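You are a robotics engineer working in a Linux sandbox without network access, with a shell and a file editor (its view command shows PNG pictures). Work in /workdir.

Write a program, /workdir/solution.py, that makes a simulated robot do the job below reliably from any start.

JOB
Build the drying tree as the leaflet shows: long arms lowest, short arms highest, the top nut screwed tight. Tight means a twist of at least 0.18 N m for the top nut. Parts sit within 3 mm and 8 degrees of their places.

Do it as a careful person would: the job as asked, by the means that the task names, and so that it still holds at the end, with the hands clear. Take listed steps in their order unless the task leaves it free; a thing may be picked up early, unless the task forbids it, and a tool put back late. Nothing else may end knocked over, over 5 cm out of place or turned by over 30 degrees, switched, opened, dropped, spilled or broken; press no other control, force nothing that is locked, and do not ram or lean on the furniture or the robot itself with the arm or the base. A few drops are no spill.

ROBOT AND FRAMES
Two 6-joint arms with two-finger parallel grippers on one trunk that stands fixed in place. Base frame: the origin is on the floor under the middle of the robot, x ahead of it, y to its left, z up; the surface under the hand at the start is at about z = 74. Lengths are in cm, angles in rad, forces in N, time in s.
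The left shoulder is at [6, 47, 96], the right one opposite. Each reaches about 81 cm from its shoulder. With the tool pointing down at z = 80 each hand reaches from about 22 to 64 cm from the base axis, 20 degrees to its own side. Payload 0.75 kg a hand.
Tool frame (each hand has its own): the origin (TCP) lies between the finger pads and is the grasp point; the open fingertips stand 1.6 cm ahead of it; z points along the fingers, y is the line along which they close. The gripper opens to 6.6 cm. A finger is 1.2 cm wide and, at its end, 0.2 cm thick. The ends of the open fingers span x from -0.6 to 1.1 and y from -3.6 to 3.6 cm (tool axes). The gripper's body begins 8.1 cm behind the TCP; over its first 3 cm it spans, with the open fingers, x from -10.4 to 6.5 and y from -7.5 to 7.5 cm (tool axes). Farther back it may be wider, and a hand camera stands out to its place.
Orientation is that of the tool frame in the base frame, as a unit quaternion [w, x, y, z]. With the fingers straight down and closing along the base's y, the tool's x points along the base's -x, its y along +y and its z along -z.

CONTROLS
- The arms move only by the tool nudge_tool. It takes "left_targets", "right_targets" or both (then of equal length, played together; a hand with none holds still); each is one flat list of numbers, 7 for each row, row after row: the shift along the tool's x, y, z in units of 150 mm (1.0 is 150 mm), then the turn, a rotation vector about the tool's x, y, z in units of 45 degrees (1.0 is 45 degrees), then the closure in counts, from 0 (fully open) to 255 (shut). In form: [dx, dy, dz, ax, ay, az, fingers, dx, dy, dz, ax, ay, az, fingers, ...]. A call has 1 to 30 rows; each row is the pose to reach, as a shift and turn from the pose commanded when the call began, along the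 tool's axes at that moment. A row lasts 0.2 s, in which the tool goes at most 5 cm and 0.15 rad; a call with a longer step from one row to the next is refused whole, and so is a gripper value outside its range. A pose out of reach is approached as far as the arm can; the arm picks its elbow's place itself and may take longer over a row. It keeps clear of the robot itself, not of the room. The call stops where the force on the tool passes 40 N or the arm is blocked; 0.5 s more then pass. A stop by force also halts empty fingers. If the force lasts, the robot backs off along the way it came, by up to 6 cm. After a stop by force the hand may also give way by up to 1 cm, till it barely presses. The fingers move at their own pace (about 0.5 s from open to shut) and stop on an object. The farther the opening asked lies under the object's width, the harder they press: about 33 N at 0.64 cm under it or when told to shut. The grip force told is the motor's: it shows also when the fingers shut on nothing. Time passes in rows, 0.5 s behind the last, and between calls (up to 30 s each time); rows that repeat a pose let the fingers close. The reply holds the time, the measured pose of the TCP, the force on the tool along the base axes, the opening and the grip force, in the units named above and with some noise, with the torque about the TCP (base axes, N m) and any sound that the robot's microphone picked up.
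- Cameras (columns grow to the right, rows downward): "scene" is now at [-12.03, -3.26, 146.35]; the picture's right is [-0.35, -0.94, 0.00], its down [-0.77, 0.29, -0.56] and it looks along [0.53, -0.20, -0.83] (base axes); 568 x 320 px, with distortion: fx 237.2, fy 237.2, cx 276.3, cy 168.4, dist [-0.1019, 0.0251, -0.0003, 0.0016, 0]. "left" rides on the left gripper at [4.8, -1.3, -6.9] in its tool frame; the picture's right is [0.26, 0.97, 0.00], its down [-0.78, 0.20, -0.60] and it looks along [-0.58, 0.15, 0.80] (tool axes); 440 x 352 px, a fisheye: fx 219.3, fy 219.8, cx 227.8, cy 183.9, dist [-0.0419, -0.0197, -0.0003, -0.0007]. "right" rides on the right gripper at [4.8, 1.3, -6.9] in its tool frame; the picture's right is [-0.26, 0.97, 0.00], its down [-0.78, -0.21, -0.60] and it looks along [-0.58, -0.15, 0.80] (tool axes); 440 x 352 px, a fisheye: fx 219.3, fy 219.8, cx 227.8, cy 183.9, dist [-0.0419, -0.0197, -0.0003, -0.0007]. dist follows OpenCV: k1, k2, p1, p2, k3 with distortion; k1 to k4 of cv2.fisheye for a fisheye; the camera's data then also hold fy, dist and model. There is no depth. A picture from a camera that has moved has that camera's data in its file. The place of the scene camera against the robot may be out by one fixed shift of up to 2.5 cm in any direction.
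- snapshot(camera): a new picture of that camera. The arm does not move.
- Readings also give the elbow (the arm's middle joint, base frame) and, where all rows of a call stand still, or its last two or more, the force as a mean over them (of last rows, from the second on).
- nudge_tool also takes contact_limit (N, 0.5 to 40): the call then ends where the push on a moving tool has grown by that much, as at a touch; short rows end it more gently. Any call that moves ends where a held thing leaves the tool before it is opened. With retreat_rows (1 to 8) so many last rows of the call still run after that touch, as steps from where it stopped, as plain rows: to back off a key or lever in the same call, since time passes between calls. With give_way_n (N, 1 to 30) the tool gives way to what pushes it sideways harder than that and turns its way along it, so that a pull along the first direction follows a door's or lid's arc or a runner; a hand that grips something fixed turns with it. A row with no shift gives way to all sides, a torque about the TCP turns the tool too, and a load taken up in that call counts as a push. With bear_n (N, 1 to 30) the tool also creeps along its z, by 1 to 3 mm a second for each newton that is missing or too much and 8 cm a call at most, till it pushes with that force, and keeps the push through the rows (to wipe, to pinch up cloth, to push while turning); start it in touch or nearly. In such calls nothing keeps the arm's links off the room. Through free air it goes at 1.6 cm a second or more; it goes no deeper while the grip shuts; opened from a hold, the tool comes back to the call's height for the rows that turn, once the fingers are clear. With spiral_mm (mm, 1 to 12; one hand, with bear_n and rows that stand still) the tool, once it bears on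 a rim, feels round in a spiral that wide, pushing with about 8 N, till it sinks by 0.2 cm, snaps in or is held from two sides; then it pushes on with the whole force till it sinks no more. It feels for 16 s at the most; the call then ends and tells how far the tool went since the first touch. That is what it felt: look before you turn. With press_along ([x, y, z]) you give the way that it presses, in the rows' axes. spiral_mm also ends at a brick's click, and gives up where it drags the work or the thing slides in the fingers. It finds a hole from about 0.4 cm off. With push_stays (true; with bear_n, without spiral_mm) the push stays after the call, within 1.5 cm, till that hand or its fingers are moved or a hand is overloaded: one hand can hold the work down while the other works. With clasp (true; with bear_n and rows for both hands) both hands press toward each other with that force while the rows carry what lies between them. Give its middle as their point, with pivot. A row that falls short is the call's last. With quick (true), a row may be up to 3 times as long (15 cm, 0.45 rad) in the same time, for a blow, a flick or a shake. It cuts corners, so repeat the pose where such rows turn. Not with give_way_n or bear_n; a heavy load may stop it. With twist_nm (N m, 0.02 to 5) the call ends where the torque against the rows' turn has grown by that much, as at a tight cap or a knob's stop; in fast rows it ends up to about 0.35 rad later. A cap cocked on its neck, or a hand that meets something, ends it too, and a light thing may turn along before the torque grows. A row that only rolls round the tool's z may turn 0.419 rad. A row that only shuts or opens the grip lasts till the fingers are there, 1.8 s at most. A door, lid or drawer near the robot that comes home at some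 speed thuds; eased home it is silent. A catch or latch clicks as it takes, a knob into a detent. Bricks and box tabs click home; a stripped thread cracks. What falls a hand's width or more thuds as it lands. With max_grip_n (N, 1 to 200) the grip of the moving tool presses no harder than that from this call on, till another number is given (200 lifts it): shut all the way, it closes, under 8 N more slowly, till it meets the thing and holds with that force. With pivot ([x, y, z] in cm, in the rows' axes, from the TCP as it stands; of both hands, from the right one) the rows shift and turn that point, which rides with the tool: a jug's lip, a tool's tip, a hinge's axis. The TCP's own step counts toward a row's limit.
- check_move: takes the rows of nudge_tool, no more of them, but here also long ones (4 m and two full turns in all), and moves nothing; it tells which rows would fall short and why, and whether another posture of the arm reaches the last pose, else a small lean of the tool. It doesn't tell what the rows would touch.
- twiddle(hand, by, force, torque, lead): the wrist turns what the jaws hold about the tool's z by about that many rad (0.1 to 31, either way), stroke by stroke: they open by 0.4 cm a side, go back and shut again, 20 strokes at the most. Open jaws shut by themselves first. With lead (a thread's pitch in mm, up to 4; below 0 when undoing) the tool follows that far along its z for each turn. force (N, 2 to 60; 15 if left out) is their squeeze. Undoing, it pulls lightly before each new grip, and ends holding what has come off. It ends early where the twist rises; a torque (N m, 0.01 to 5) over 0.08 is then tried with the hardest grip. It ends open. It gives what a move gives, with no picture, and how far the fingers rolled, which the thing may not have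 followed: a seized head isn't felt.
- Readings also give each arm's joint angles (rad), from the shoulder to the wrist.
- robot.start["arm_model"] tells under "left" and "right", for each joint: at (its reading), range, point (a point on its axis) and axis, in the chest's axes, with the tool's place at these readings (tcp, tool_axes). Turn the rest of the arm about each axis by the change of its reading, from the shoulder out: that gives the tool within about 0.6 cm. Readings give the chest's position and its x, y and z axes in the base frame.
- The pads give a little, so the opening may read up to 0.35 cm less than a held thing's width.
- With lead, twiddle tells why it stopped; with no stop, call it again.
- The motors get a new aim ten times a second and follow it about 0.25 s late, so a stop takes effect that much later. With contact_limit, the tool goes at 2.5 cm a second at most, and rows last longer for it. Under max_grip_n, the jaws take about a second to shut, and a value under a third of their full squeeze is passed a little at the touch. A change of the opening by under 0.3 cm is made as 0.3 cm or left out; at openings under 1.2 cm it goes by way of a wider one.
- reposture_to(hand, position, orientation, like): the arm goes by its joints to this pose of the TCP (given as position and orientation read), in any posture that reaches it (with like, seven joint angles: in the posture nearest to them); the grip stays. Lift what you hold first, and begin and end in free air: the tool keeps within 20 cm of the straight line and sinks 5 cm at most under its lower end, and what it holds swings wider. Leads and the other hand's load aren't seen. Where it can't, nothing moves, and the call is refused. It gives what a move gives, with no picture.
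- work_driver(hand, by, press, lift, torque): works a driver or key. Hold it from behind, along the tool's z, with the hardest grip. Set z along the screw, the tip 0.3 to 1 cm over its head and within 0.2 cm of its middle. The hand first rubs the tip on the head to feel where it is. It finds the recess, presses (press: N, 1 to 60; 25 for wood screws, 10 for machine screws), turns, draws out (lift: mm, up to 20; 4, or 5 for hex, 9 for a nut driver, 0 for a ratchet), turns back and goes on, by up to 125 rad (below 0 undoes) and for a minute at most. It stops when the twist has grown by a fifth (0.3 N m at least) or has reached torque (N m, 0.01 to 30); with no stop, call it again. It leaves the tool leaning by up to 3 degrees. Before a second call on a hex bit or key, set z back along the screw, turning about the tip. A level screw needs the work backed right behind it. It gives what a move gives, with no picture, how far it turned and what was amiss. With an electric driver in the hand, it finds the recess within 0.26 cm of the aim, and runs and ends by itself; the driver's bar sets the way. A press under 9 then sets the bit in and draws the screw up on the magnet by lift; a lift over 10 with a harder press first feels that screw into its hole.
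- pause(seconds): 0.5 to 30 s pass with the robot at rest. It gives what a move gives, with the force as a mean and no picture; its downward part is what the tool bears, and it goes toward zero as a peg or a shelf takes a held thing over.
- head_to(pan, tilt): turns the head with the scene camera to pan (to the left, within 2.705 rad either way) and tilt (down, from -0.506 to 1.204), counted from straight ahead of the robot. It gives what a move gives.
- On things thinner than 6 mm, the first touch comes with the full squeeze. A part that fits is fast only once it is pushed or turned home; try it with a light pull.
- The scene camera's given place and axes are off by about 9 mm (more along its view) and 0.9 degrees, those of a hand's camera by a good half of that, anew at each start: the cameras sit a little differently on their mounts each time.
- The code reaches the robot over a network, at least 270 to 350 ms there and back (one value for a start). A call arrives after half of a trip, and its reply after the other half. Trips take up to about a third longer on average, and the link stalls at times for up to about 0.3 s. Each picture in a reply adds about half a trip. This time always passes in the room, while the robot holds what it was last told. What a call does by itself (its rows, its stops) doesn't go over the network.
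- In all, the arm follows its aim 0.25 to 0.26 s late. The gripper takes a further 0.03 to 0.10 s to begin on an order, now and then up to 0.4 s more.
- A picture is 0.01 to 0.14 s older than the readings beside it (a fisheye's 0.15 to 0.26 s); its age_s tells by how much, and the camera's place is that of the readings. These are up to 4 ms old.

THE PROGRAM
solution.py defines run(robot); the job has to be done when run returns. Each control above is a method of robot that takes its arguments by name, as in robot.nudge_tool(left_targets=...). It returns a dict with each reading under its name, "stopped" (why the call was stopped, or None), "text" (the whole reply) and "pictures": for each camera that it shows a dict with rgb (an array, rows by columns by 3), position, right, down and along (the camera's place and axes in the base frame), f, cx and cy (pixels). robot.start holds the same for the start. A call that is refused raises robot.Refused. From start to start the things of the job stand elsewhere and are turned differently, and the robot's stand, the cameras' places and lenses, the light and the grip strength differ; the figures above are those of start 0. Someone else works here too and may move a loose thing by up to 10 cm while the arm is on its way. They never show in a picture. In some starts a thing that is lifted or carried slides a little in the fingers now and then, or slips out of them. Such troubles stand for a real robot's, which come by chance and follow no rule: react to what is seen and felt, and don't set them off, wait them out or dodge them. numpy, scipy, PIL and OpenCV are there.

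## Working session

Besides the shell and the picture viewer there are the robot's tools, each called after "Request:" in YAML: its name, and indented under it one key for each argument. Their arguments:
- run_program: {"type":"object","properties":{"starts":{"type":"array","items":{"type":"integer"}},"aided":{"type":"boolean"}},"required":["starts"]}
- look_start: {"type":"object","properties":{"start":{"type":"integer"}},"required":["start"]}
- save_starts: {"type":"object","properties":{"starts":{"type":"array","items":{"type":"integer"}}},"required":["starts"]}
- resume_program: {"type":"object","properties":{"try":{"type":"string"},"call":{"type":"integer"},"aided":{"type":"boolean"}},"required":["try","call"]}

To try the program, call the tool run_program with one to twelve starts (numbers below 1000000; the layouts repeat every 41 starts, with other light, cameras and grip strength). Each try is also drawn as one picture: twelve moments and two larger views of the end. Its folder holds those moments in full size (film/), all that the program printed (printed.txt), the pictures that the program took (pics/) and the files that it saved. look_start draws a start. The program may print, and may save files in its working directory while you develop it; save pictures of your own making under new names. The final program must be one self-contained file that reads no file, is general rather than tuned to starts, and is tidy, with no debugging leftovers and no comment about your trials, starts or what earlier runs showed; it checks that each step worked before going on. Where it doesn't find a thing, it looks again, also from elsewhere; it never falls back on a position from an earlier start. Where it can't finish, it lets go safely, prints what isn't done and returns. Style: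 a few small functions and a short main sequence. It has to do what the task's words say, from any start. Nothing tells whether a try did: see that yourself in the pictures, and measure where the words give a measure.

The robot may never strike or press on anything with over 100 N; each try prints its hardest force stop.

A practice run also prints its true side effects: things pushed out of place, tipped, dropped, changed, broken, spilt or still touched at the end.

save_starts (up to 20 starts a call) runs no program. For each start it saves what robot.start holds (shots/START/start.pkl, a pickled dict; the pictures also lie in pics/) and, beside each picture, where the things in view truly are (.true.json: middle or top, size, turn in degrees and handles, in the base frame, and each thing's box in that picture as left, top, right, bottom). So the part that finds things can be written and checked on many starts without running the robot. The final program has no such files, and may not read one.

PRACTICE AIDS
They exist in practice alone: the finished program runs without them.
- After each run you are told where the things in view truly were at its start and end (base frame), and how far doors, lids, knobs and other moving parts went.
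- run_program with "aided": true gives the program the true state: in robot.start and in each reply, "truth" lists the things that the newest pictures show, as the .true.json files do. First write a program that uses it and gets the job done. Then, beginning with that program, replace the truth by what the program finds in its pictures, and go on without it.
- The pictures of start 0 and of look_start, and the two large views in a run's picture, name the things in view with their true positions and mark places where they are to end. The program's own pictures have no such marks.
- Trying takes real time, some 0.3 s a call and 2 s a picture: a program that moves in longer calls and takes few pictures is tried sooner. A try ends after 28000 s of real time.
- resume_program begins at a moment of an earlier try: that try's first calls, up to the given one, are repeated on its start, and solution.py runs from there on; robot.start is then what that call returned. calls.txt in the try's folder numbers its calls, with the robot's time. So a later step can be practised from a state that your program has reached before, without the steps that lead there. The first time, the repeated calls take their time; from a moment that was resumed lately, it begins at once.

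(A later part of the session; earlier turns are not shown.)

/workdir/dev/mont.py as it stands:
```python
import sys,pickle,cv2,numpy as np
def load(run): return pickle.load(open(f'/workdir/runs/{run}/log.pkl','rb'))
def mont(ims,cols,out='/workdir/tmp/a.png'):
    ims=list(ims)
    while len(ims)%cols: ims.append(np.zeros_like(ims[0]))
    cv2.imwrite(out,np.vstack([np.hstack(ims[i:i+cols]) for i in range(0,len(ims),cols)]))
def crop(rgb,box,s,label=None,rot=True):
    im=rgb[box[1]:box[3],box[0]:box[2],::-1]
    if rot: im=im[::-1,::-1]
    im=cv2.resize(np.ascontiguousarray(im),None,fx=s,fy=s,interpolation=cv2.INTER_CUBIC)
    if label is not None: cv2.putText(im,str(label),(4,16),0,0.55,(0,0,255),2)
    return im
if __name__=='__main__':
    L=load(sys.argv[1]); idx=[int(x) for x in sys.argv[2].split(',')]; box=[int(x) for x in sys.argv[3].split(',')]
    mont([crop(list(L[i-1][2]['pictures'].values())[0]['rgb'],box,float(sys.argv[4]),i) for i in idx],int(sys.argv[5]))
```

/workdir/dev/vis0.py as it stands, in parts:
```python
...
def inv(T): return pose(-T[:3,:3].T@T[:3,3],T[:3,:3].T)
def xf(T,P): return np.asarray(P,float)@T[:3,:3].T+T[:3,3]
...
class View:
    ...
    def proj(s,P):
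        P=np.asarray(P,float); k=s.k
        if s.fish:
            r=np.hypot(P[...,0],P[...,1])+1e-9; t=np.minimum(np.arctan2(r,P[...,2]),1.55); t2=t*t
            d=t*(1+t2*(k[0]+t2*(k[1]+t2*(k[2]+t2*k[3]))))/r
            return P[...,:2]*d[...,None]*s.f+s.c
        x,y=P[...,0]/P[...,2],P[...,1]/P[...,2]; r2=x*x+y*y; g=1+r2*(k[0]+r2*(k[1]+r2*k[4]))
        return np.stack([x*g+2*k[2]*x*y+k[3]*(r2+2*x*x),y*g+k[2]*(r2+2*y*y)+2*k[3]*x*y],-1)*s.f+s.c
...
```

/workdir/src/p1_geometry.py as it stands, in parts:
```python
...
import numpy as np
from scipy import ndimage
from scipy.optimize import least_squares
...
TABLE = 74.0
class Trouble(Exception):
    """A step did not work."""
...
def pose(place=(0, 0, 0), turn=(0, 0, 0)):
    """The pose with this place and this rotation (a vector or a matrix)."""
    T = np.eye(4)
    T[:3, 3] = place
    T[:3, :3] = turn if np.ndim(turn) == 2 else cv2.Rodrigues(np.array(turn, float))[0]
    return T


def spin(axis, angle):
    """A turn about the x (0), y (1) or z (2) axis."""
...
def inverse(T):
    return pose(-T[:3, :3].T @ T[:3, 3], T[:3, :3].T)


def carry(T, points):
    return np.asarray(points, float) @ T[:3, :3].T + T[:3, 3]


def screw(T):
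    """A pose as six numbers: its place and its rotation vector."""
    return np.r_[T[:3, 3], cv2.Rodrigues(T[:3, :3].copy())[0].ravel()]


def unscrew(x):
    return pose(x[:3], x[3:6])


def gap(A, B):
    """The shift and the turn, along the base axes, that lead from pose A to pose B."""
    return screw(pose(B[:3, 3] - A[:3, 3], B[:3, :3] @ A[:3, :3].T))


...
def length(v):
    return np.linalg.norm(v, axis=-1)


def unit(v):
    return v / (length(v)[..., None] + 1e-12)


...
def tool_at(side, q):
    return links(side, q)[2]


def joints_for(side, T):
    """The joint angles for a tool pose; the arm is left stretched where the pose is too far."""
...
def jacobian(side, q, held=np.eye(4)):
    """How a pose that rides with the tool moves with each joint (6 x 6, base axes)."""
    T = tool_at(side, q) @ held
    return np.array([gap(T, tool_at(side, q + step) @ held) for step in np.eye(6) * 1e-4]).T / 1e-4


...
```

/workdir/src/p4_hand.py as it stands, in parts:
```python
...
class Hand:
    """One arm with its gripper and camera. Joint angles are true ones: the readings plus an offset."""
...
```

View /workdir/tmp/a.png

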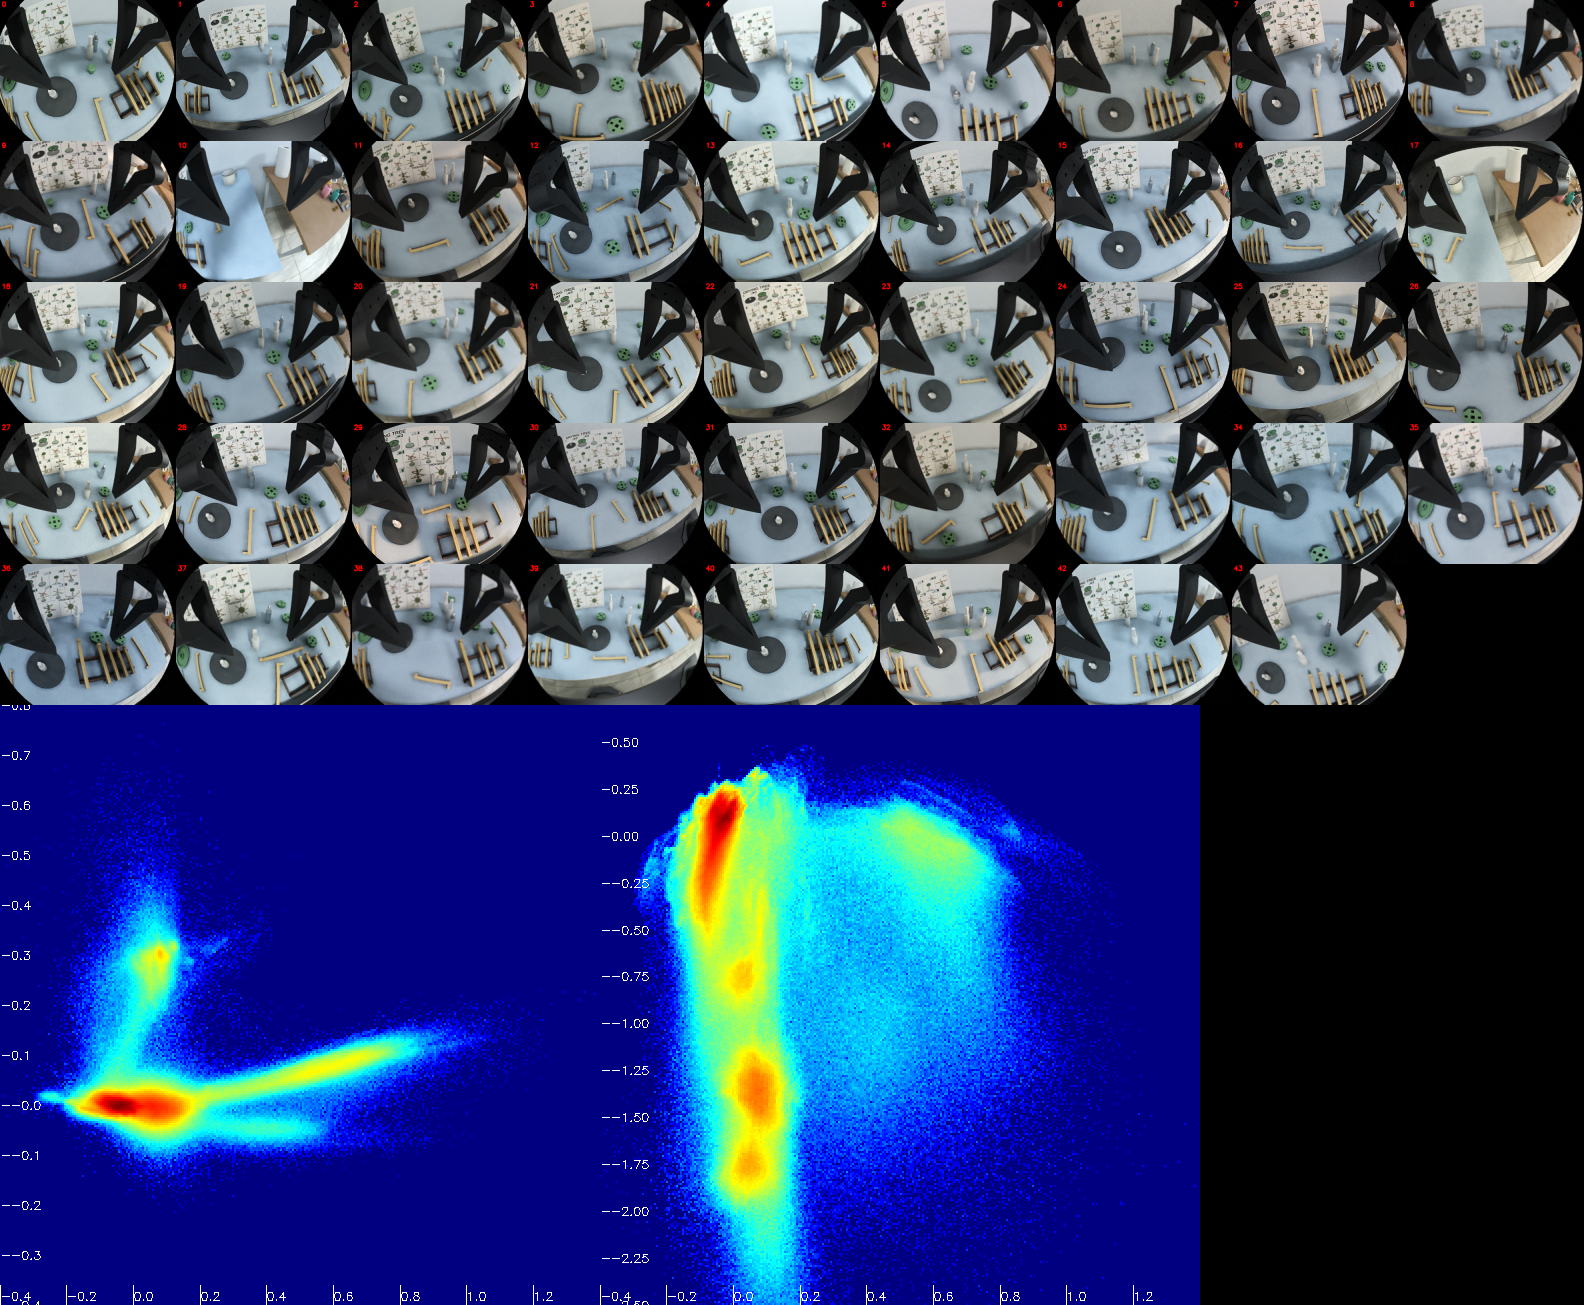

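```bash
cd /workdir && cat > tmp/t.py <<'E'
import sys; sys.path.insert(0,'/workdir/dev')
from vis0 import *; from mont import *
np.set_printoptions(suppress=True,linewidth=200,precision=2)
for run in ('009_start17','009_start9','009_start21'):
    L=load(run); o=[]
    for n,k,r in L:
        if n=='snapshot' and k['camera']!='scene':
            p=r['pictures'][k['camera']]; v=View(p); g=np.stack(np.meshgrid(np.arange(24,66,.25),np.arange(-55,55,.25),[74.]),-1).reshape(-1,3)
            P=xf(inv(v.T),g); uv=v.proj(P); ok=(P[:,2]>.5*np.linalg.norm(P,axis=1))&(uv>2).all(1)&(uv<[437,349]).all(1); c=v.img[uv[ok,1].astype(int),uv[ok,0].astype(int)]
            t=np.median(c[c.max(1)>70],0); o.append([np.log(t.mean()/150),np.log(t[0]/t[2]),np.log(t[1]/np.sqrt(t[0]*t[2])),np.log(v.img[300:330,40:120].mean()/40)])
    print(np.array(o).T)
print({k:v for k,v in p.items() if k!='rgb'}); print(L[-1][2]['right_orientation'],L[-1][2]['right_position'])
E
python3 tmp/t.py
```

```text
[[-0.01  0.23  0.15  0.06  0.16  0.13  0.12  0.12  0.12  0.11  0.06  0.03  0.1   0.14  0.09  0.11 -0.07  0.17]
 [ 0.04 -0.18 -0.15 -0.13 -0.16 -0.13 -0.16 -0.15 -0.15 -0.09 -0.09 -0.11 -0.09 -0.1  -0.08 -0.1  -0.12 -0.08]
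 [ 0.11  0.04  0.04  0.05  0.04  0.03  0.05  0.04  0.04  0.04  0.05  0.05  0.06  0.05  0.04  0.05  0.05  0.05]
 [ 0.7   0.96  1.13  1.1   1.02  1.1   1.22  0.79  1.26 -0.48 -0.57 -0.66 -0.3  -0.33 -0.86 -0.46 -0.71 -0.12]]
[[-0.12 -0.08 -0.19 -0.25 -0.08 -0.21 -0.21 -0.22 -0.25 -0.05 -0.06 -0.13 -0.07 -0.01 -0.19 -0.21 -0.09 -0.22]
 [-0.2  -0.18 -0.17 -0.16 -0.17 -0.18 -0.15 -0.12 -0.19 -0.15 -0.16 -0.17 -0.14 -0.19 -0.14 -0.16 -0.19 -0.14]
 [ 0.02  0.01  0.02  0.03  0.02  0.02  0.03  0.02  0.02  0.01  0.02  0.02  0.03  0.02  0.02  0.03  0.02  0.02]
 [ 0.34  0.47  0.97  0.4   0.47  0.52  0.82  0.41  0.71  0.03  0.23  0.02  0.01  0.3  -0.47  0.05  0.16  0.15]]
[[ 0.19  0.19  0.17  0.06  0.15  0.21  0.18  0.05  0.03 -0.06 -0.07 -0.09 -0.06  0.04 -0.   -0.06 -0.02  0.01]
 [-0.13 -0.13 -0.1  -0.08 -0.11 -0.11 -0.1  -0.03 -0.09 -0.1  -0.16 -0.14 -0.12 -0.16 -0.09 -0.14 -0.16 -0.13]
 [ 0.02  0.02  0.02  0.02  0.02  0.02  0.03  0.03  0.03  0.04  0.05  0.04  0.04  0.04  0.05  0.04  0.03  0.04]
 [ 1.06  1.11  1.17  0.93  0.89  1.27  1.45  0.89  1.33 -0.94 -0.79 -1.15 -0.96 -0.8  -0.81 -0.93 -0.92 -0.89]]
{'position': array([ 23.57, -12.75, 104.23]), 'right': array([ 0.33,  0.92, -0.21]), 'down': array([ 0.56, -0.02,  0.83]), 'along': array([ 0.76, -0.39, -0.52]), 'f': 219.3, 'cx': 227.8, 'cy': 183.9, 'fy': 219.8, 'dist': array([-0.04, -0.02, -0.  , -0.  ]), 'model': 'fisheye', 'age_s': 0.183}
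[0.0, 0.247, 0.969, 0.013] [27.83, -54.79, 97.76]
```

```bash
cd /workdir && cat > src/p2_shapes.py <<'E'


# ------------------------------------------------------------------ the shapes of the parts

def ring(radius, corners=32):
    angles = (np.arange(corners) + 0.5) * 2 * np.pi / corners
    return np.c_[np.cos(angles), np.sin(angles)] * radius / np.cos(np.pi / corners)


def square(long, wide=None, middle=(0, 0)):
    return np.array([[1, 1], [-1, 1], [-1, -1], [1, -1]]) * [long / 2, (wide or long) / 2] + middle


def layer(height, outline):
    return np.c_[outline, np.full(len(outline), height)]


UP = np.array([0.0, 0, 1])
SLABS = np.array([spin(2, k * np.pi / 8)[:3, 0] for k in range(8)] + [UP])


class Shape:
    """Convex solids, each a stack of (height, outline), and the rims of hollows in the first one.

    A solid's bulk is where its slabs cross. Its edges are sampled: place, direction and the two faces.
    """

    def __init__(self, colour, solids, hollows=(), turns=4):
        self.colour, self.turns = colour, turns
        solids = [[layer(*level) for level in solid] for solid in solids]
        spans = [np.vstack(solid) @ SLABS.T for solid in solids]
        self.low, self.high = np.array([s.min(0) for s in spans]), np.array([s.max(0) for s in spans])
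        edges = [(*edge, k) for k, solid in enumerate(solids) for edge in self.edges_of(solid)]
        for rim in (layer(*hollow) for hollow in hollows):
            edges += [(a, b, UP, unit(np.cross(UP, b - a)), False, 0) for a, b in zip(rim, np.roll(rim, -1, 0))]
        samples = [(a + (b - a) * (i + 0.5) / n, unit(b - a), *rest) for a, b, *rest in edges
                   for n in [max(1, round(length(b - a) / 0.25))] for i in range(n)]
        self.points, self.along, self.face, self.next_face, self.rounded, self.solid = map(np.array, zip(*samples))
        self.middle = (self.points.min(0) + self.points.max(0)) / 2
        self.skin = self.points[np.unique(np.round(self.points / 0.9), axis=0, return_index=True)[1]]

    @staticmethod
    def edges_of(layers):
        sides = [unit(np.cross(np.roll(a, -1, 0) - a, b - a)) for a, b in zip(layers, layers[1:])]
        caps = np.tile(UP, (len(layers[0]), 1))
        for corners, below, above in zip(layers, [-caps] + sides, sides + [caps]):
            yield from zip(corners, np.roll(corners, -1, 0), below, above, itertools.repeat(False))
        for a, b, side in zip(layers, layers[1:], sides):
            yield from zip(a, b, np.roll(side, 1, 0), side, itertools.repeat(len(a) > 8))


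def column(outline, bottom, top):
    return [(bottom, outline), (top, outline)]


def peg(side, root, end, chamfer, taper):
    levels = [(root, square(side)), (end - np.sign(end - root) * taper, square(side)), (end, square(side - 2 * chamfer))]
    return levels if end > root else levels[::-1]


def arm_shape(long):
    """Its origin is where the peg leaves the bar; the bar runs along x."""
    return Shape("wood", [column(square(long, 1.2, (long / 2 - 0.6, 0)), 0, 1.2), peg(0.9, 0, -1.9, 0.2, 0.3),
                          column(square(0.8, 1.2, (long - 1.0, 0)), 1.2, 2.0)], turns=1)


HOLES = [spin(2, k * np.pi / 2) @ pose((2.06, 0, 2.0)) for k in range(4)]
SHAPES = {
    "foot": Shape("dark", [column(ring(8, 64), 0, 1.0), column(ring(1.3), 1.0, 3.0), peg(1.2, 3.0, 5.8, 0.1, 0.15)]),
    "dish": Shape("green", [column(ring(7.1, 64), 0, 1.7)], [(1.7, ring(6.4, 64)), (1.7, ring(1.37))], turns=0),
    "post": Shape("pale", [column(ring(1.3), 0, 8.0), peg(1.2, 8.0, 12.3, 0.1, 0.15)]),
    "top post": Shape("pale", [column(ring(1.3), 0, 7.5), column(square(1.2), 7.5, 9.5), column(ring(0.4, 16), 9.5, 10.9)]),
    "hub": Shape("green", [column(ring(2.95, 8), 0, 2.0)],
                 [(2.0, square(1.24))] + [(2.0, square(0.93, 0.93, hole[:2, 3])) for hole in HOLES]),
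    "nut": Shape("green", [column(ring(1.17), 0, 1.94), column(ring(1.7), 1.94, 3.15) + [(3.66, ring(1.2))]], turns=0),
    "long arm": arm_shape(18.6), "medium arm": arm_shape(15.6), "short arm": arm_shape(12.6),
}
NEEDED = {"foot": 1, "dish": 1, "post": 2, "top post": 1, "hub": 3, "nut": 1, "long arm": 4, "medium arm": 4, "short arm": 4}


class Part:
    def __init__(self, kind, T):
        self.kind, self.shape, self.T = kind, SHAPES[kind], T

    @property
    def middle(self):
        return carry(self.T, self.shape.middle)


class Bulk:
    """The space that some parts take up."""

    def __init__(self, parts):
        self.axes, self.low, self.high = np.zeros((0, 9, 3)), np.zeros((0, 9)), np.zeros((0, 9))
        for part in parts:
            axes = SLABS @ part.T[:3, :3].T
            self.axes = np.r_[self.axes, [axes] * len(part.shape.low)]
            self.low = np.r_[self.low, part.shape.low + axes @ part.T[:3, 3]]
            self.high = np.r_[self.high, part.shape.high + axes @ part.T[:3, 3]]

    def across(self, points):
        return (points @ self.axes.reshape(-1, 3).T).reshape(len(points), *self.low.shape)

    def distance(self, points):
        """How far at least each point is from the nearest solid; below zero it is inside."""
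        at = self.across(points)
        return np.maximum(self.low - at, at - self.high).max(2).min(1, initial=99)

    def hides(self, points, eye, margin):
        """Which solid, grown by the margin, stands between which point and the eye."""
        at = self.across(points)
        way = self.across(eye[None]) - at + 1e-9
        first, second = (self.low - margin - at) / way, (self.high + margin - at) / way
        return np.minimum(first, second).max(2).clip(0) < np.maximum(first, second).min(2).clip(None, 1)
E
cat > src/p3_vision.py <<'E'


# ------------------------------------------------------------------ pictures

FINGER_OUTLINE = np.array([[2.2, 3.5, -5.4], [1.517, 1.638, -1.65], [0.91, 0, 1.745],
                           [-0.091, -0.048, 1.582], [-2.033, 0.502, -3.65], [-3.2, 0.85, -7]])


def camera_pose(picture):
    u, _, v = np.linalg.svd(np.c_[picture["right"], picture["down"], picture["along"]])
    return pose(picture["position"], u @ v)


def pick_out(image, pixels):
    pixels = np.asarray(pixels, np.float32)
    flat = np.r_[pixels.reshape(-1, 2), np.zeros((-pixels[..., 0].size % 1024 + 1024, 2), np.float32)].reshape(-1, 1024, 2)
    values = cv2.remap(image, flat, None, cv2.INTER_LINEAR).reshape(-1, *image.shape[2:])
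    return values[:pixels[..., 0].size].reshape(pixels.shape[:-1] + image.shape[2:])


def ramp(value, start, end):
    return np.clip((value - start) / (end - start), 0, 1)


class View:
    """One picture of a hand's fisheye camera, with the pose that it was taken from."""

    def __init__(self, picture, hand, balls=()):
        self.hand, self.width, self.balls = hand, hand.width, balls
        self.read = joints_for(hand.side, camera_pose(picture) @ inverse(hand.stated_mount))
        self.rgb = cv2.GaussianBlur(picture["rgb"].astype(np.float32), (0, 0), 0.6)
        self.focus, self.centre = np.array([picture["f"], picture["fy"]]), np.array([picture["cx"], picture["cy"]])
        self.bend = np.array(picture["dist"], float)
        self.place()

    def place(self):
        self.T = tool_at(self.hand.side, self.read + self.hand.offset) @ self.hand.mount

    @property
    def eye(self):
        return self.T[:3, 3]

    def project(self, points, T=None):
        x, y, z = np.moveaxis(carry(inverse(self.T if T is None else T), points), -1, 0)
        off = np.hypot(x, y) + 1e-9
        angle = np.minimum(np.arctan2(off, z), 1.5)
        scale = angle * np.polyval(np.r_[self.bend[::-1], 1], angle * angle) / off
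        return np.stack([x * scale, y * scale], -1) * self.focus + self.centre

    def onto(self, pixels, height):
        """Where the rays through some pixels meet a level plane."""
        flat = cv2.fisheye.undistortPoints(((pixels - self.centre) / self.focus)[None], np.eye(3), self.bend)[0]
        rays = layer(1, flat) @ self.T[:3, :3].T
        return self.eye + rays * ((height - self.eye[2]) / np.minimum(rays[:, 2], -1e-3))[:, None]

    def fingers(self, steps=12):
        """The outlines of the two fingers in the tool's frame."""
        outline = np.vstack([np.linspace(a, b, steps) for a, b in zip(FINGER_OUTLINE, FINGER_OUTLINE[1:])])
        return [(outline + [0, self.width / 2, 0]) * [1, sign, 1] for sign in (1, -1)]

    @cached_property
    def clear(self):
        """1 where the picture shows the room, 0 where it shows the robot or nothing."""
        rows, columns = np.indices(self.rgb.shape[:2])
        clear = np.uint8(np.hypot(columns - self.centre[0], rows - self.centre[1]) < 0.97 * self.focus[0])
        for outline, sign in zip(self.fingers(), (1, -1)):
            outline = np.r_[outline, np.linspace([-3.2, 6 * sign, -8], [2.2, 9 * sign, -6], 8)]
            cv2.fillPoly(clear, [np.int32(self.project(outline, self.hand.mount).round())], 0)
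        for *middle, radius in self.balls:
            size = self.focus[0] * (radius + 0.25) / max(length(middle - self.eye), radius)
            cv2.circle(clear, np.int32(self.project(middle)), int(size), 0, -1)
        return cv2.erode(clear, np.ones((5, 5)), borderValue=0).astype(np.float32)

    @cached_property
    def colours(self):
        """How well each pixel fits each colour, judged against the colour of the table."""
        red, green, blue = np.moveaxis(np.log((self.rgb + 8) / (self.hand.white + 8)), -1, 0)
        warm, leafy, light = red - blue, green - (red + blue) / 2, (red + green + blue) / 3
        maps = {"green": ramp(leafy - 0.12 * warm.clip(0), 0.08, 0.18),
                "wood": ramp(warm, 0.24, 0.42) * ramp(light, -1.0, -0.7) * ramp(leafy, -0.02, 0.02),
                "rack": ramp(warm, 0.16, 0.3) * ramp(light, -0.5, -0.8) * ramp(leafy, 0.03, -0.01)}
        grey = 1 - np.maximum.reduce(list(maps.values()))
        maps.update(dark=grey * ramp(light, -0.3, -0.5), pale=grey * ramp(light, -0.9, -0.6), black=grey * ramp(light, -1.0, -1.2))
        return {name: np.float32(share) for name, share in maps.items()}


# ------------------------------------------------------------------ fitting parts to pictures

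def outline_of(part, view, others=()):
    """The edge samples that the camera sees: place, outward normal, direction, and whether it is a silhouette."""
    shape, eye = part.shape, carry(inverse(part.T), view.eye)
    sight = eye - shape.points
    front, next_front = (sight * shape.face).sum(1) > 0, (sight * shape.next_face).sum(1) > 0
    seen = np.flatnonzero(np.where(shape.rounded, front != next_front, front | next_front))
    normal = unit(np.cross(sight[seen], shape.along[seen]))
    normal *= np.sign((normal * (shape.face + shape.next_face)[seen]).sum(1))[:, None]
    points, turn = carry(part.T, shape.points[seen]), part.T[:3, :3].T
    hidden = Bulk([part]).hides(points, view.eye, -0.02)
    hidden[np.arange(len(seen)), shape.solid[seen]] = False
    keep = ~hidden.any(1) & (pick_out(view.clear, view.project(points)) > 0.99)
    keep[keep] = ~Bulk([other for other in others if other is not part]).hides(points[keep], view.eye, 0.05).any(1)
    return points[keep], normal[keep] @ turn, shape.along[seen][keep] @ turn, (front != next_front)[seen][keep]


def edges_near(part, view, others, reach):
    """Looks for the part's edges within so many pixels: samples, normals, misses (cm), pixels per cm, trust."""
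    points, normal, along, silhouette = outline_of(part, view, others)
    pixels = view.project(points)
    outward = (view.project(points + 0.01 * normal) - pixels) / 0.01
    steps = np.arange(-reach - 2, reach + 2.1, 0.5)
    line = pixels[:, None] + steps[:, None] * unit(outward)[:, None]
    aside = unit(view.project(points + 0.01 * along) - pixels)[:, None]
    profile = sum(pick_out(view.rgb, line + k * aside) for k in (-1, 0, 1)) / 3
    slope = length(profile[:, 2:] - profile[:, :-2])
    before, peak, after = slope[:, 2:-4], slope[:, 3:-3], slope[:, 4:-2]
    own = pick_out(view.colours["pale" if part.kind == "foot" else part.shape.colour], line)
    if part.kind == "foot":
        own = np.where((carry(inverse(part.T), points)[:, 2] > 1.1)[:, None], own, pick_out(view.colours["dark"], line))
    inside, outside = own[:, 1:-7], own[:, 7:-1] * silhouette[:, None]
    score = (np.sqrt(peak) * (peak >= before) * (peak >= after) * np.exp(-0.7 * (steps[4:-4] / reach) ** 2)
             * (0.1 + inside) * (1 - 0.5 * outside))
    best = np.arange(len(points)), score.argmax(1)
    found = steps[4:-4][best[1]] + 0.25 * (before - after)[best] / np.minimum((before - 2 * peak + after)[best], -1e-6)
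    trust = ramp(peak[best], 3, 14) * inside[best] * (score[best] > 0)
    return points, normal, found / length(outward), length(outward), trust


def leeway(shift, turn, axes=np.eye(3)):
    """How far a pose may be off along and about some axes, as a covariance in the base frame."""
    spread = np.kron(np.eye(2), axes) * np.r_[np.broadcast_to(shift, 3), np.broadcast_to(turn, 3)]
    return spread @ spread.T


def nudged(T, about, step):
    return pose(about + step[:3], step[3:]) @ pose(-about) @ T


def fit(parts, views, part_leeway, view_leeway, others=(), reaches=(6, 4, 2.5, 1.5, 1.5)):
    """Moves parts and views within their leeway till the edges agree; gives how the views were moved."""
    prior = np.linalg.inv(block_diag(*part_leeway, *view_leeway))
    moved = np.zeros(len(prior))
    for reach in reaches:
        terms = []
        for (i, part), (j, view) in itertools.product(enumerate(parts), enumerate(views, len(parts))):
            points, normal, miss, scale, trust = edges_near(part, view, others, reach)
            rows = np.c_[normal, np.cross(points - part.middle, normal), -normal, -np.cross(points - view.eye, normal)]
            terms.append((np.r_[6 * i:6 * i + 6, 6 * j:6 * j + 6], rows * scale[:, None], miss * scale, trust))
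        step = np.zeros(len(prior))
        for softness in (reach, reach / 2, reach / 3, reach / 4):
            matrix, pull = prior.copy(), -prior @ moved
            for index, rows, miss, trust in terms:
                weighted = rows.T * (trust / (1 + ((miss - rows @ step[index]) / softness) ** 2))
                matrix[np.ix_(index, index)] += weighted @ rows
                pull[index] += weighted @ miss
            step = np.linalg.solve(matrix, pull)
        moved += step
        for thing, about, its_step in zip([*parts, *views], [p.middle for p in parts] + [v.eye for v in views],
                                          step.reshape(-1, 6)):
            thing.T = nudged(thing.T, about, its_step)
    return moved[6 * len(parts):]


def support(part, views, others=()):
    """How many of the part's edge samples the pictures bear out, and how many they should show."""
    sightings = [edges_near(part, view, others, 1.5) for view in views]
    return (sum((trust * ramp(abs(miss * scale), 1.4, 0.7)).sum() for _, _, miss, scale, trust in sightings),
            sum(len(sighting[0]) for sighting in sightings))
E
sed -i 's/^from scipy import ndimage$/from scipy import ndimage\nfrom scipy.linalg import block_diag/' src/p1_geometry.py
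cat > dev/lib.py <<'E'
import glob,pickle,sys,time
sys.path.insert(0,'/workdir/dev')
from mont import load,mont,crop
for _f in sorted(glob.glob('/workdir/src/p[1-8]*.py')): exec(compile(open(_f).read(),_f,'exec'))
np.set_printoptions(suppress=True,linewidth=200,precision=2)
class Stub:
    def __init__(s,run): s.start=pickle.load(open(f'/workdir/runs/{run}/start.pkl','rb'))
def overlay(view,parts,others=(),s=2,box=None,rot=True,mask=True):
    rgb=np.uint8(view.rgb.clip(0,255)); im=np.ascontiguousarray(rgb[...,::-1])
    if mask: im=np.uint8(im*np.where(view.clear[...,None]>.5,1,[1,1,.6])+np.where(view.clear[...,None]>.5,0,[40,0,0]).clip(0,255-im))
    box=box or (0,0,440,352); im=cv2.resize(im[box[1]:box[3],box[0]:box[2]],None,fx=s,fy=s,interpolation=cv2.INTER_CUBIC)
    for p in parts:
        for u,v in (view.project(outline_of(p,view,others)[0])-box[:2]+.5)*s-.5: cv2.circle(im,(int(round(u*4)),int(round(v*4))),2,(0,0,255),-1,cv2.LINE_AA,2)
    return np.ascontiguousarray(im[::-1,::-1]) if rot else im
NAMES={'drying tree foot':'foot','drip dish':'dish','threaded top post':'top post','top nut':'nut'}
def truth_of(L):
    T={}
    for n,k,r in L:
        for t in r.get('truth',[]): T[(t['name'],tuple(t['centre']))]=t
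    return list(T.values())
E
cat > tmp/t.py <<'E'
exec(open('/workdir/dev/lib.py').read())
run='009_start17'; L=load(run); R=Stub(run); hands={s:Hand(R,s) for s in ('left','right')}
ims=[]
for n,k,r in L:
    if n=='snapshot' and k['camera']!='scene':
        h=hands[k['camera']]; h.white=np.array([150,170,180.]); v=View(r['pictures'][h.side],h); ims.append(v)
mont([overlay(ims[i],[],s=1) for i in (2,6,11,15)]+[np.uint8(255*np.dstack([v.colours['dark']*.6,v.colours['green']+v.colours['wood'],v.colours['wood']+v.colours['rack']]).clip(0,1))[::-1,::-1] for v in [ims[i] for i in (2,6,11,15)]],4)
E
python3 tmp/t.py
```

```text
(no output)
```

View /workdir/tmp/a.png

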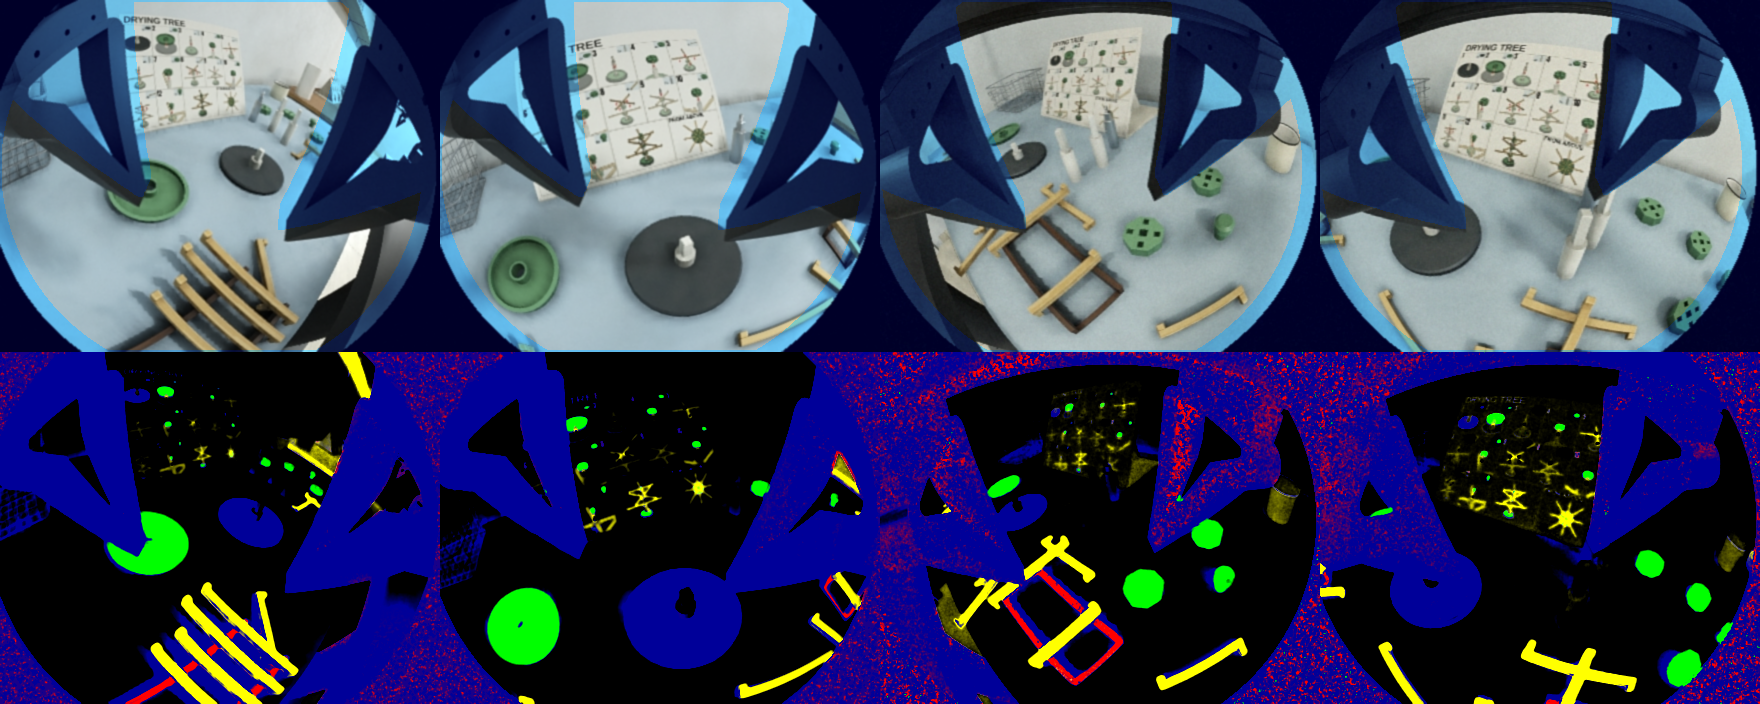

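```bash
cd /workdir && cat > src/p5_calibrate.py <<'E'


# ------------------------------------------------------------------ calibrating the hands

OFFSET_SPREAD = np.radians([1.5, 1.5, 1.5, 3, 3, 3])
VIEW_LEEWAY = leeway(0.15, 0.005)  # what the joints' offsets leave unexplained


def table_colour(views):
    spots = layer(TABLE, np.mgrid[26:62, -55:55].reshape(2, -1).T)
    seen = np.vstack([pick_out(v.rgb, v.project(spots))[pick_out(v.clear, v.project(spots)) > 0.99] for v in views])
    return np.median(seen[seen.mean(1) > 0.5 * np.percentile(seen.mean(1), 80)], axis=0)


def true_mount(views):
    """Where the camera sits on its gripper, from the dark outlines that the fingers leave in every picture."""
    view = views[0]
    shade = np.percentile([v.rgb.mean(2) for v in views], 70, axis=0)
    patches, _ = ndimage.label(ndimage.binary_opening(shade > 0.55 * view.hand.white.mean(), iterations=2))
    room = ndimage.binary_fill_holes(patches == np.bincount(patches[patches > 0]).argmax())
    depth = np.where(room, ndimage.distance_transform_edt(room) - 0.5, 0.5 - ndimage.distance_transform_edt(~room))
    tips = np.vstack([outline[14:46] for outline in view.fingers()])

    def misses(x):
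        pixels = view.project(tips, view.hand.stated_mount @ unscrew(x))
        return np.r_[ndimage.map_coordinates(depth, pixels.T[::-1], order=1, mode="nearest"), x[3:] * 120]

    x = least_squares(misses, np.zeros(6), loss="soft_l1", f_scale=3).x
    return view.hand.stated_mount @ unscrew(least_squares(misses, x, loss="soft_l1", f_scale=0.5).x)


def landmarks(view):
    """The round parts that a picture shows whole: kind, and middle in the camera's frame."""
    for kind, size in (("foot", 16), ("dish", 14.2), ("hub", 6)):
        mask = cv2.morphologyEx(np.uint8((view.colours[SHAPES[kind].colour] > 0.5) * view.clear), cv2.MORPH_OPEN, np.ones((3, 3)))
        for outline in cv2.findContours(mask, cv2.RETR_EXTERNAL, cv2.CHAIN_APPROX_NONE)[0]:
            whole = pick_out(cv2.erode(view.clear, np.ones((3, 3))), outline[:, 0]).mean() > 0.9
            flat = np.float32(view.onto(outline[:, 0].astype(float), TABLE + 1)[:, :2])
            middle, sides, _ = cv2.minAreaRect(flat)
            if (whole and len(outline) > 40 and 0.8 * size < min(sides) < 1.25 * size and max(sides) < 1.7 * size
                    and cv2.contourArea(flat) > 0.65 * np.prod(sides) and length(np.r_[middle] - view.eye[:2]) < 42):
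                yield kind, carry(inverse(view.T), [*middle, TABLE + 1])


def rough_offsets(hands, views):
    """Finds the joints' offsets with which all pictures put the landmarks in the same places."""
    sightings = [(view, *landmark) for view in views for landmark in landmarks(view)]

    def places(x):
        for hand, offset in zip(hands, x.reshape(2, 6) * OFFSET_SPREAD):
            hand.offset = offset
        for view in views:
            view.place()
        rays = np.array([view.T[:3, :3] @ point for view, _, point in sightings])
        return np.array([view.eye + ray * (TABLE + 1 - view.eye[2]) / ray[2] for (view, *_), ray in zip(sightings, rays)])

    if len(sightings) < 8:
        raise Trouble("too few parts are in view to calibrate the cameras")
    kinds, x = np.array([kind for _, kind, _ in sightings]), np.zeros(12)
    for gate in (5, 3, 1.5):
        near = cdist(places(x), places(x)) < np.where(kinds == "hub", gate, 3 * gate)
        first, second = np.nonzero(np.triu(near & (kinds == kinds[:, None]), 1))
        x = least_squares(lambda x: np.r_[(lambda p: p[first] - p[second])(places(x)).ravel(), 0.3 * x], x,
                          loss="cauchy", f_scale=gate / 4).x
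    places(x)


def calibrate(hands, parts, views, doubt):
    """Fits all parts and views at once, the views tied together by their hand's offsets, and corrects those."""
    effect = np.zeros((len(views), 6, 2, 6))
    for k, view in enumerate(views):
        view.place()
        effect[k, :, hands.index(view.hand)] = jacobian(view.hand.side, view.read + view.hand.offset, view.hand.mount)
    effect, spread = effect.reshape(-1, 12), np.diag(np.tile(OFFSET_SPREAD * doubt, 2) ** 2)
    together = effect @ spread @ effect.T + block_diag(*[VIEW_LEEWAY] * len(views))
    moved = fit(parts, views, [resting_leeway(part) for part in parts], [together], parts)
    for hand, change in zip(hands, (spread @ effect.T @ np.linalg.solve(together, moved)).reshape(2, 6)):
        hand.offset = hand.offset + change


def resting_leeway(part):
    """Whatever lies on the table itself is level and at a known height."""
    corners = carry(part.T, part.shape.points)
    if abs(corners[:, 2].min() - TABLE) < 0.15 and abs(part.T[2, :3]).max() > 0.9995:
        return leeway((1, 1, 0.01), (0.002, 0.002, 0.2))
    return leeway(0.5, 0.1)
E
cat >> dev/lib.py <<'E'
def survey_views(run):
    L=load(run); R=Stub(run); hands=[Hand(R,s) for s in ('left','right')]
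    pics=[(hands[k['camera']=='right'],r['pictures'][k['camera']]) for n,k,r in L if n=='snapshot' and k['camera']!='scene']
    for h in hands:
        vs=[View(p,h) for g,p in pics if g is h]; h.white=table_colour(vs); h.mount=true_mount(vs)
    return L,hands,[View(p,h) for h,p in pics]
def truth_parts(L,kinds=('foot','dish','hub','post','top post','nut')):
    out=[]
    for t in truth_of(L):
        k=NAMES.get(t['name'],t['name'])
        if k in kinds: out.append(Part(k,pose([*t['centre'][:2],TABLE],(0,0,np.radians(t['yaw'])))))
    return out
E
cat > tmp/t.py <<'E'
exec(open('/workdir/dev/lib.py').read())
ims=[]
for s in (2,17,37,40,12,9,3,21):
    t0=time.time(); L,hands,views=survey_views(f'009_start{s}'); t1=time.time()
    print(s,[ (h.white.round(),screw(inverse(h.stated_mount)@h.mount)*[1,1,1,57,57,57]) for h in hands])
    print('  landmarks',[''.join(k[0] for k,_ in landmarks(v)) for v in views])
    rough_offsets(hands,views); t2=time.time(); print('  rough',*[np.degrees(h.offset) for h in hands])
    T0=[v.T for v in views]; P=truth_parts(L); P0=[p.T for p in P]
    for d in (.5,.2): calibrate(hands,P,views,d)
    t3=time.time(); print('  fine ',*[np.degrees(h.offset) for h in hands],'t',round(t1-t0,1),round(t2-t1,1),round(t3-t2,1))
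    print('  rough err',np.sqrt(np.mean([gap(a,v.T)**2 for a,v in zip(T0,views)],0))*[1,1,1,57,57,57],'resid',np.sqrt(np.mean([gap(tool_at(v.hand.side,v.read+v.hand.offset)@v.hand.mount,v.T)**2 for v in views],0))*[1,1,1,57,57,57])
    print('  parts',' '.join(f"{p.kind[:3]}{gap(a,p.T)[[0,1,5]]*[1,1,57]}{np.divide(*support(p,views,P)):.2f}" for a,p in zip(P0,P)))
    if s in (17,9): ims+=[overlay(views[i],P,P,s=2) for i in (6,11)]
mont(ims,2)
E
python3 tmp/t.py
```

```text
2 [(array([121., 140., 147.], dtype=float32), array([ 0.06, -0.01,  1.42,  0.24,  0.17, -0.07])), (array([133., 152., 158.], dtype=float32), array([-0.21, -0.42, -0.32,  0.04, -0.09,  0.16]))]
  landmarks ['', '', 'd', '', '', '', 'd', 'f', '', 'hh', 'hh', 'h', 'h', 'hh', 'h', 'h', 'dh', 'fhh']
  rough [ 0.33 -1.1   0.09  0.27  0.73  2.86] [-0.14 -0.45  0.12  0.93 -1.83  4.73]
  fine  [-0.94 -0.74 -0.03  0.32  0.51  0.77] [-0.18 -0.47 -0.3   1.23 -1.32  4.65] t 0.2 0.4 1.7
  rough err [0.42 0.55 0.26 0.43 0.37 0.52] resid [0.09 0.11 0.13 0.21 0.15 0.13]
  parts foo[ 0.51  0.45 -0.62]0.82 dis[0.38 0.56 0.28]0.68 pos[ 0.64  0.32 42.93]0.72 hub[0.65 0.37 0.17]0.81 pos[ 0.58  0.32 44.82]0.73 hub[ 0.65  0.1  -0.09]0.61 top[ 0.76  0.26 46.67]0.74 hub[0.7  0.22 0.65]0.81
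17 [(array([160., 178., 186.], dtype=float32), array([0.  , 0.56, 0.53, 0.27, 0.28, 0.77])), (array([150., 165., 164.], dtype=float32), array([-0.2 ,  0.63, -0.93,  0.29, -0.29,  0.27]))]
  landmarks ['', '', 'f', 'd', '', '', 'fd', '', 'd', 'h', 'h', 'h', 'hhh', 'fhh', 'hh', 'hh', '', 'h']
  rough [ 0.14 -0.74  0.22  0.59  1.01  3.04] [ 1.39 -1.04  0.51 -0.59 -2.57  2.56]
  fine  [-0.92 -0.51 -0.22  0.32  0.55  1.82] [ 0.49 -0.51  0.08 -0.53 -2.63  2.33] t 0.3 0.4 1.6
  rough err [0.56 0.59 0.15 0.43 0.5  0.54] resid [0.1  0.09 0.07 0.36 0.2  0.16]
  parts foo[0.56 0.54 0.11]0.86 dis[0.37 0.78 3.31]0.69 pos[ 0.83  0.39 45.19]0.70 hub[1.   0.33 0.29]0.83 pos[ 0.84  0.43 43.59]0.69 hub[1.05 0.39 0.2 ]0.79 top[ 0.96  0.48 44.81]0.75 hub[0.9  0.18 0.43]0.81
37 [(array([135., 155., 165.], dtype=float32), array([ 0.16,  0.07, -0.3 ,  0.37,  0.19,  0.1 ])), (array([145., 164., 171.], dtype=float32), array([ 0.02,  0.22, -0.08,  0.18, -0.29,  0.28]))]
  landmarks ['', '', 'd', '', 'd', '', 'd', '', '', '', 'h', 'hh', 'h', '', 'h', 'h', 'd', 'h']
  rough [-0.1   0.25 -0.18  1.09 -1.02  0.22] [-0.28 -0.29 -0.23  0.58  0.78  3.12]
  fine  [-0.33 -0.81  0.19  0.26 -0.67  0.95] [-0.75 -0.16 -0.64  0.89  0.73  2.31] t 0.2 0.3 1.7
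  rough err [0.23 0.33 0.41 0.61 0.56 0.57] resid [0.11 0.09 0.06 0.26 0.15 0.16]
  parts foo[ 0.38  0.03 -1.52]0.83 dis[0.45 0.16 1.44]0.67 pos[  0.34  -0.13 -46.76]0.70 hub[ 0.11 -0.29 -0.65]0.78 pos[ 0.18 -0.27 33.44]0.63 hub[ 0.49 -0.47 -0.37]0.71 top[  0.45  -0.26 -43.74]0.71 hub[ 0.29 -0.3  -0.25]0.79
40 [(array([142., 158., 168.], dtype=float32), array([-0.05,  0.44,  0.51,  0.2 ,  0.37, -0.48])), (array([149., 169., 176.], dtype=float32), array([ 0.29, -0.4 ,  0.77,  0.53, -0.14, -0.03]))]
  landmarks ['', '', '', '', 'd', '', 'dh', '', 'd', '', 'h', 'hh', 'hh', 'h', 'h', 'h', '', 'fh']
  rough [ 0.45 -0.12 -0.29  0.35 -1.09 -2.78] [ 0.28 -0.47  0.61 -2.05  0.03  0.84]
  fine  [-0.04 -0.55 -0.35  0.38 -0.43 -3.7 ] [ 0.13 -0.33 -0.01 -1.62  0.23  0.76] t 0.2 0.4 1.6
  rough err [0.18 0.3  0.31 0.48 0.25 0.32] resid [0.09 0.05 0.05 0.3  0.16 0.12]
  parts foo[ 0.24 -0.18 -2.37]0.85 dis[ 0.43 -0.13 -0.17]0.68 pos[  0.3   -0.36 -45.79]0.70 hub[ 0.4  -0.34 -0.24]0.83 pos[  0.13  -0.47 -49.26]0.74 hub[ 0.09 -0.5  -0.81]0.82 top[  0.11  -0.4  -43.99]0.73 hub[-0.04 -0.42 -0.83]0.78
12 [(array([137., 159., 170.], dtype=float32), array([-0.41,  0.04,  0.2 ,  0.13,  0.61, -0.48])), (array([129., 151., 166.], dtype=float32), array([ 0.18, -0.34, -1.02, -0.03, -0.09, -0.37]))]
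  landmarks ['', '', 'h', 'd', '', '', 'dh', 'h', 'd', '', 'h', '', 'hh', 'hh', 'h', 'f', 'h', 'h']
  rough [-0.82 -0.22  0.03  3.6   0.73  0.63] [ 0.33 -0.27 -0.32  1.13  1.2  -1.63]
  fine  [-1.18 -0.62 -0.13  2.9  -0.3  -1.29] [-1.14 -0.46 -0.04  1.49  0.84 -2.24] t 0.2 0.4 1.6
  rough err [0.45 0.66 0.21 0.56 1.29 1.33] resid [0.1  0.12 0.1  0.37 0.25 0.17]
  parts foo[ 0.28 -0.05 -1.14]0.83 dis[ 0.45 -0.03 -3.77]0.66 pos[ 0.29 -0.39 44.11]0.65 hub[ 0.33 -0.13 -0.35]0.85 pos[ 0.13 -0.25 43.71]0.73 hub[ 0.15 -0.37 -0.  ]0.78 top[ 0.4  -0.37 47.5 ]0.76 hub[ 0.13 -0.09  0.12]0.80
9 [(array([114., 126., 135.], dtype=float32), array([-0.09, -0.01,  1.09,  0.56,  0.41,  0.23])), (array([122., 136., 145.], dtype=float32), array([-0.46, -0.17, -0.01,  0.61, -0.15, -0.7 ]))]
  landmarks ['', '', 'd', '', '', '', 'd', 'h', '', '', 'h', 'hhh', 'hhh', 'hh', 'hh', '', '', 'fhh']
  rough [ 0.46  0.51  0.22 -2.92 -1.72  0.1 ] [ 0.07 -0.22 -0.13  2.    0.98  0.42]
  fine  [ 1.25 -0.49 -0.09 -3.76 -0.93  2.05] [-1.23 -0.23 -0.55  2.18  0.98  0.59] t 0.2 0.4 1.6
  rough err [0.49 0.52 0.63 0.69 0.73 1.23] resid [0.1  0.08 0.06 0.31 0.14 0.12]
  parts foo[ 0.34  0.06 -1.93]0.81 dis[ 0.58  0.08 -0.19]0.64 pos[ 0.32 -0.18 43.63]0.69 hub[ 0.23 -0.14 -0.74]0.82 pos[ 0.16 -0.29 43.87]0.69 hub[ 0.17 -0.29 -0.61]0.72 top[ 0.19 -0.2  41.29]0.72 hub[ 0.1  -0.21 -0.75]0.78
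3 [(array([109., 122., 125.], dtype=float32), array([ 0.31, -0.08,  0.17,  0.15,  0.56, -0.18])), (array([134., 147., 150.], dtype=float32), array([-0.24,  0.04,  0.57,  0.22, -0.42,  0.06]))]
  landmarks ['', '', '', '', 'd', '', '', 'hh', 'd', '', '', 'hh', 'hh', 'fh', '', 'h', 'dhh', 'h']
  rough [ 0.9  -0.11  0.29 -4.06 -2.13 -3.66] [ 0.13  0.56 -1.7   0.79 -2.1   0.97]
  fine  [ 0.77 -0.52  0.02 -4.2  -1.67 -4.05] [-0.01  0.2  -1.22  0.65 -2.26  0.84] t 0.2 0.4 1.6
  rough err [0.12 0.19 0.33 0.32 0.3  0.25] resid [0.09 0.07 0.1  0.33 0.18 0.21]
  parts foo[1.12 0.67 2.15]0.87 dis[ 0.88  0.82 -0.64]0.70 pos[ 1.24  0.62 43.55]0.65 hub[ 0.32 -0.16  0.91]0.29 pos[ 1.25  0.42 42.08]0.68 hub[1.2  0.5  0.49]0.83 top[ 1.34  0.32 41.89]0.71 hub[1.38 0.48 0.49]0.80
21 [(array([166., 178., 184.], dtype=float32), array([ 0.47,  0.07,  1.14,  0.61,  0.1 , -0.36])), (array([134., 149., 154.], dtype=float32), array([-0.02,  0.33, -0.18,  0.39, -0.02,  0.25]))]
  landmarks ['', '', 'd', '', '', '', 'dh', 'h', '', '', 'h', 'fh', 'hh', 'fh', 'hh', 'fhh', '', 'hh']
  rough [ 1.07 -0.27 -0.11 -0.74 -2.49 -0.98] [ 0.13 -0.4   0.05 -1.87  1.9   0.2 ]
  fine  [ 1.03 -0.65 -0.03 -1.2  -2.36 -1.18] [-0.41  0.   -0.62 -1.57  1.97 -0.15] t 0.2 0.4 1.6
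  rough err [0.27 0.21 0.18 0.44 0.32 0.31] resid [0.06 0.07 0.06 0.28 0.16 0.17]
  parts foo[ 0.24 -0.59 -3.22]0.87 dis[ 0.6  -0.63 -1.23]0.64 pos[ -0.2   -0.74 -45.89]0.72 hub[-0.08 -0.81 -1.25]0.85 pos[  0.05  -0.85 -46.81]0.70 hub[ 0.51 -0.76 -1.01]0.85 top[ -0.2   -0.97 -46.25]0.78 hub[-0.34 -0.74 -1.1 ]0.81
```

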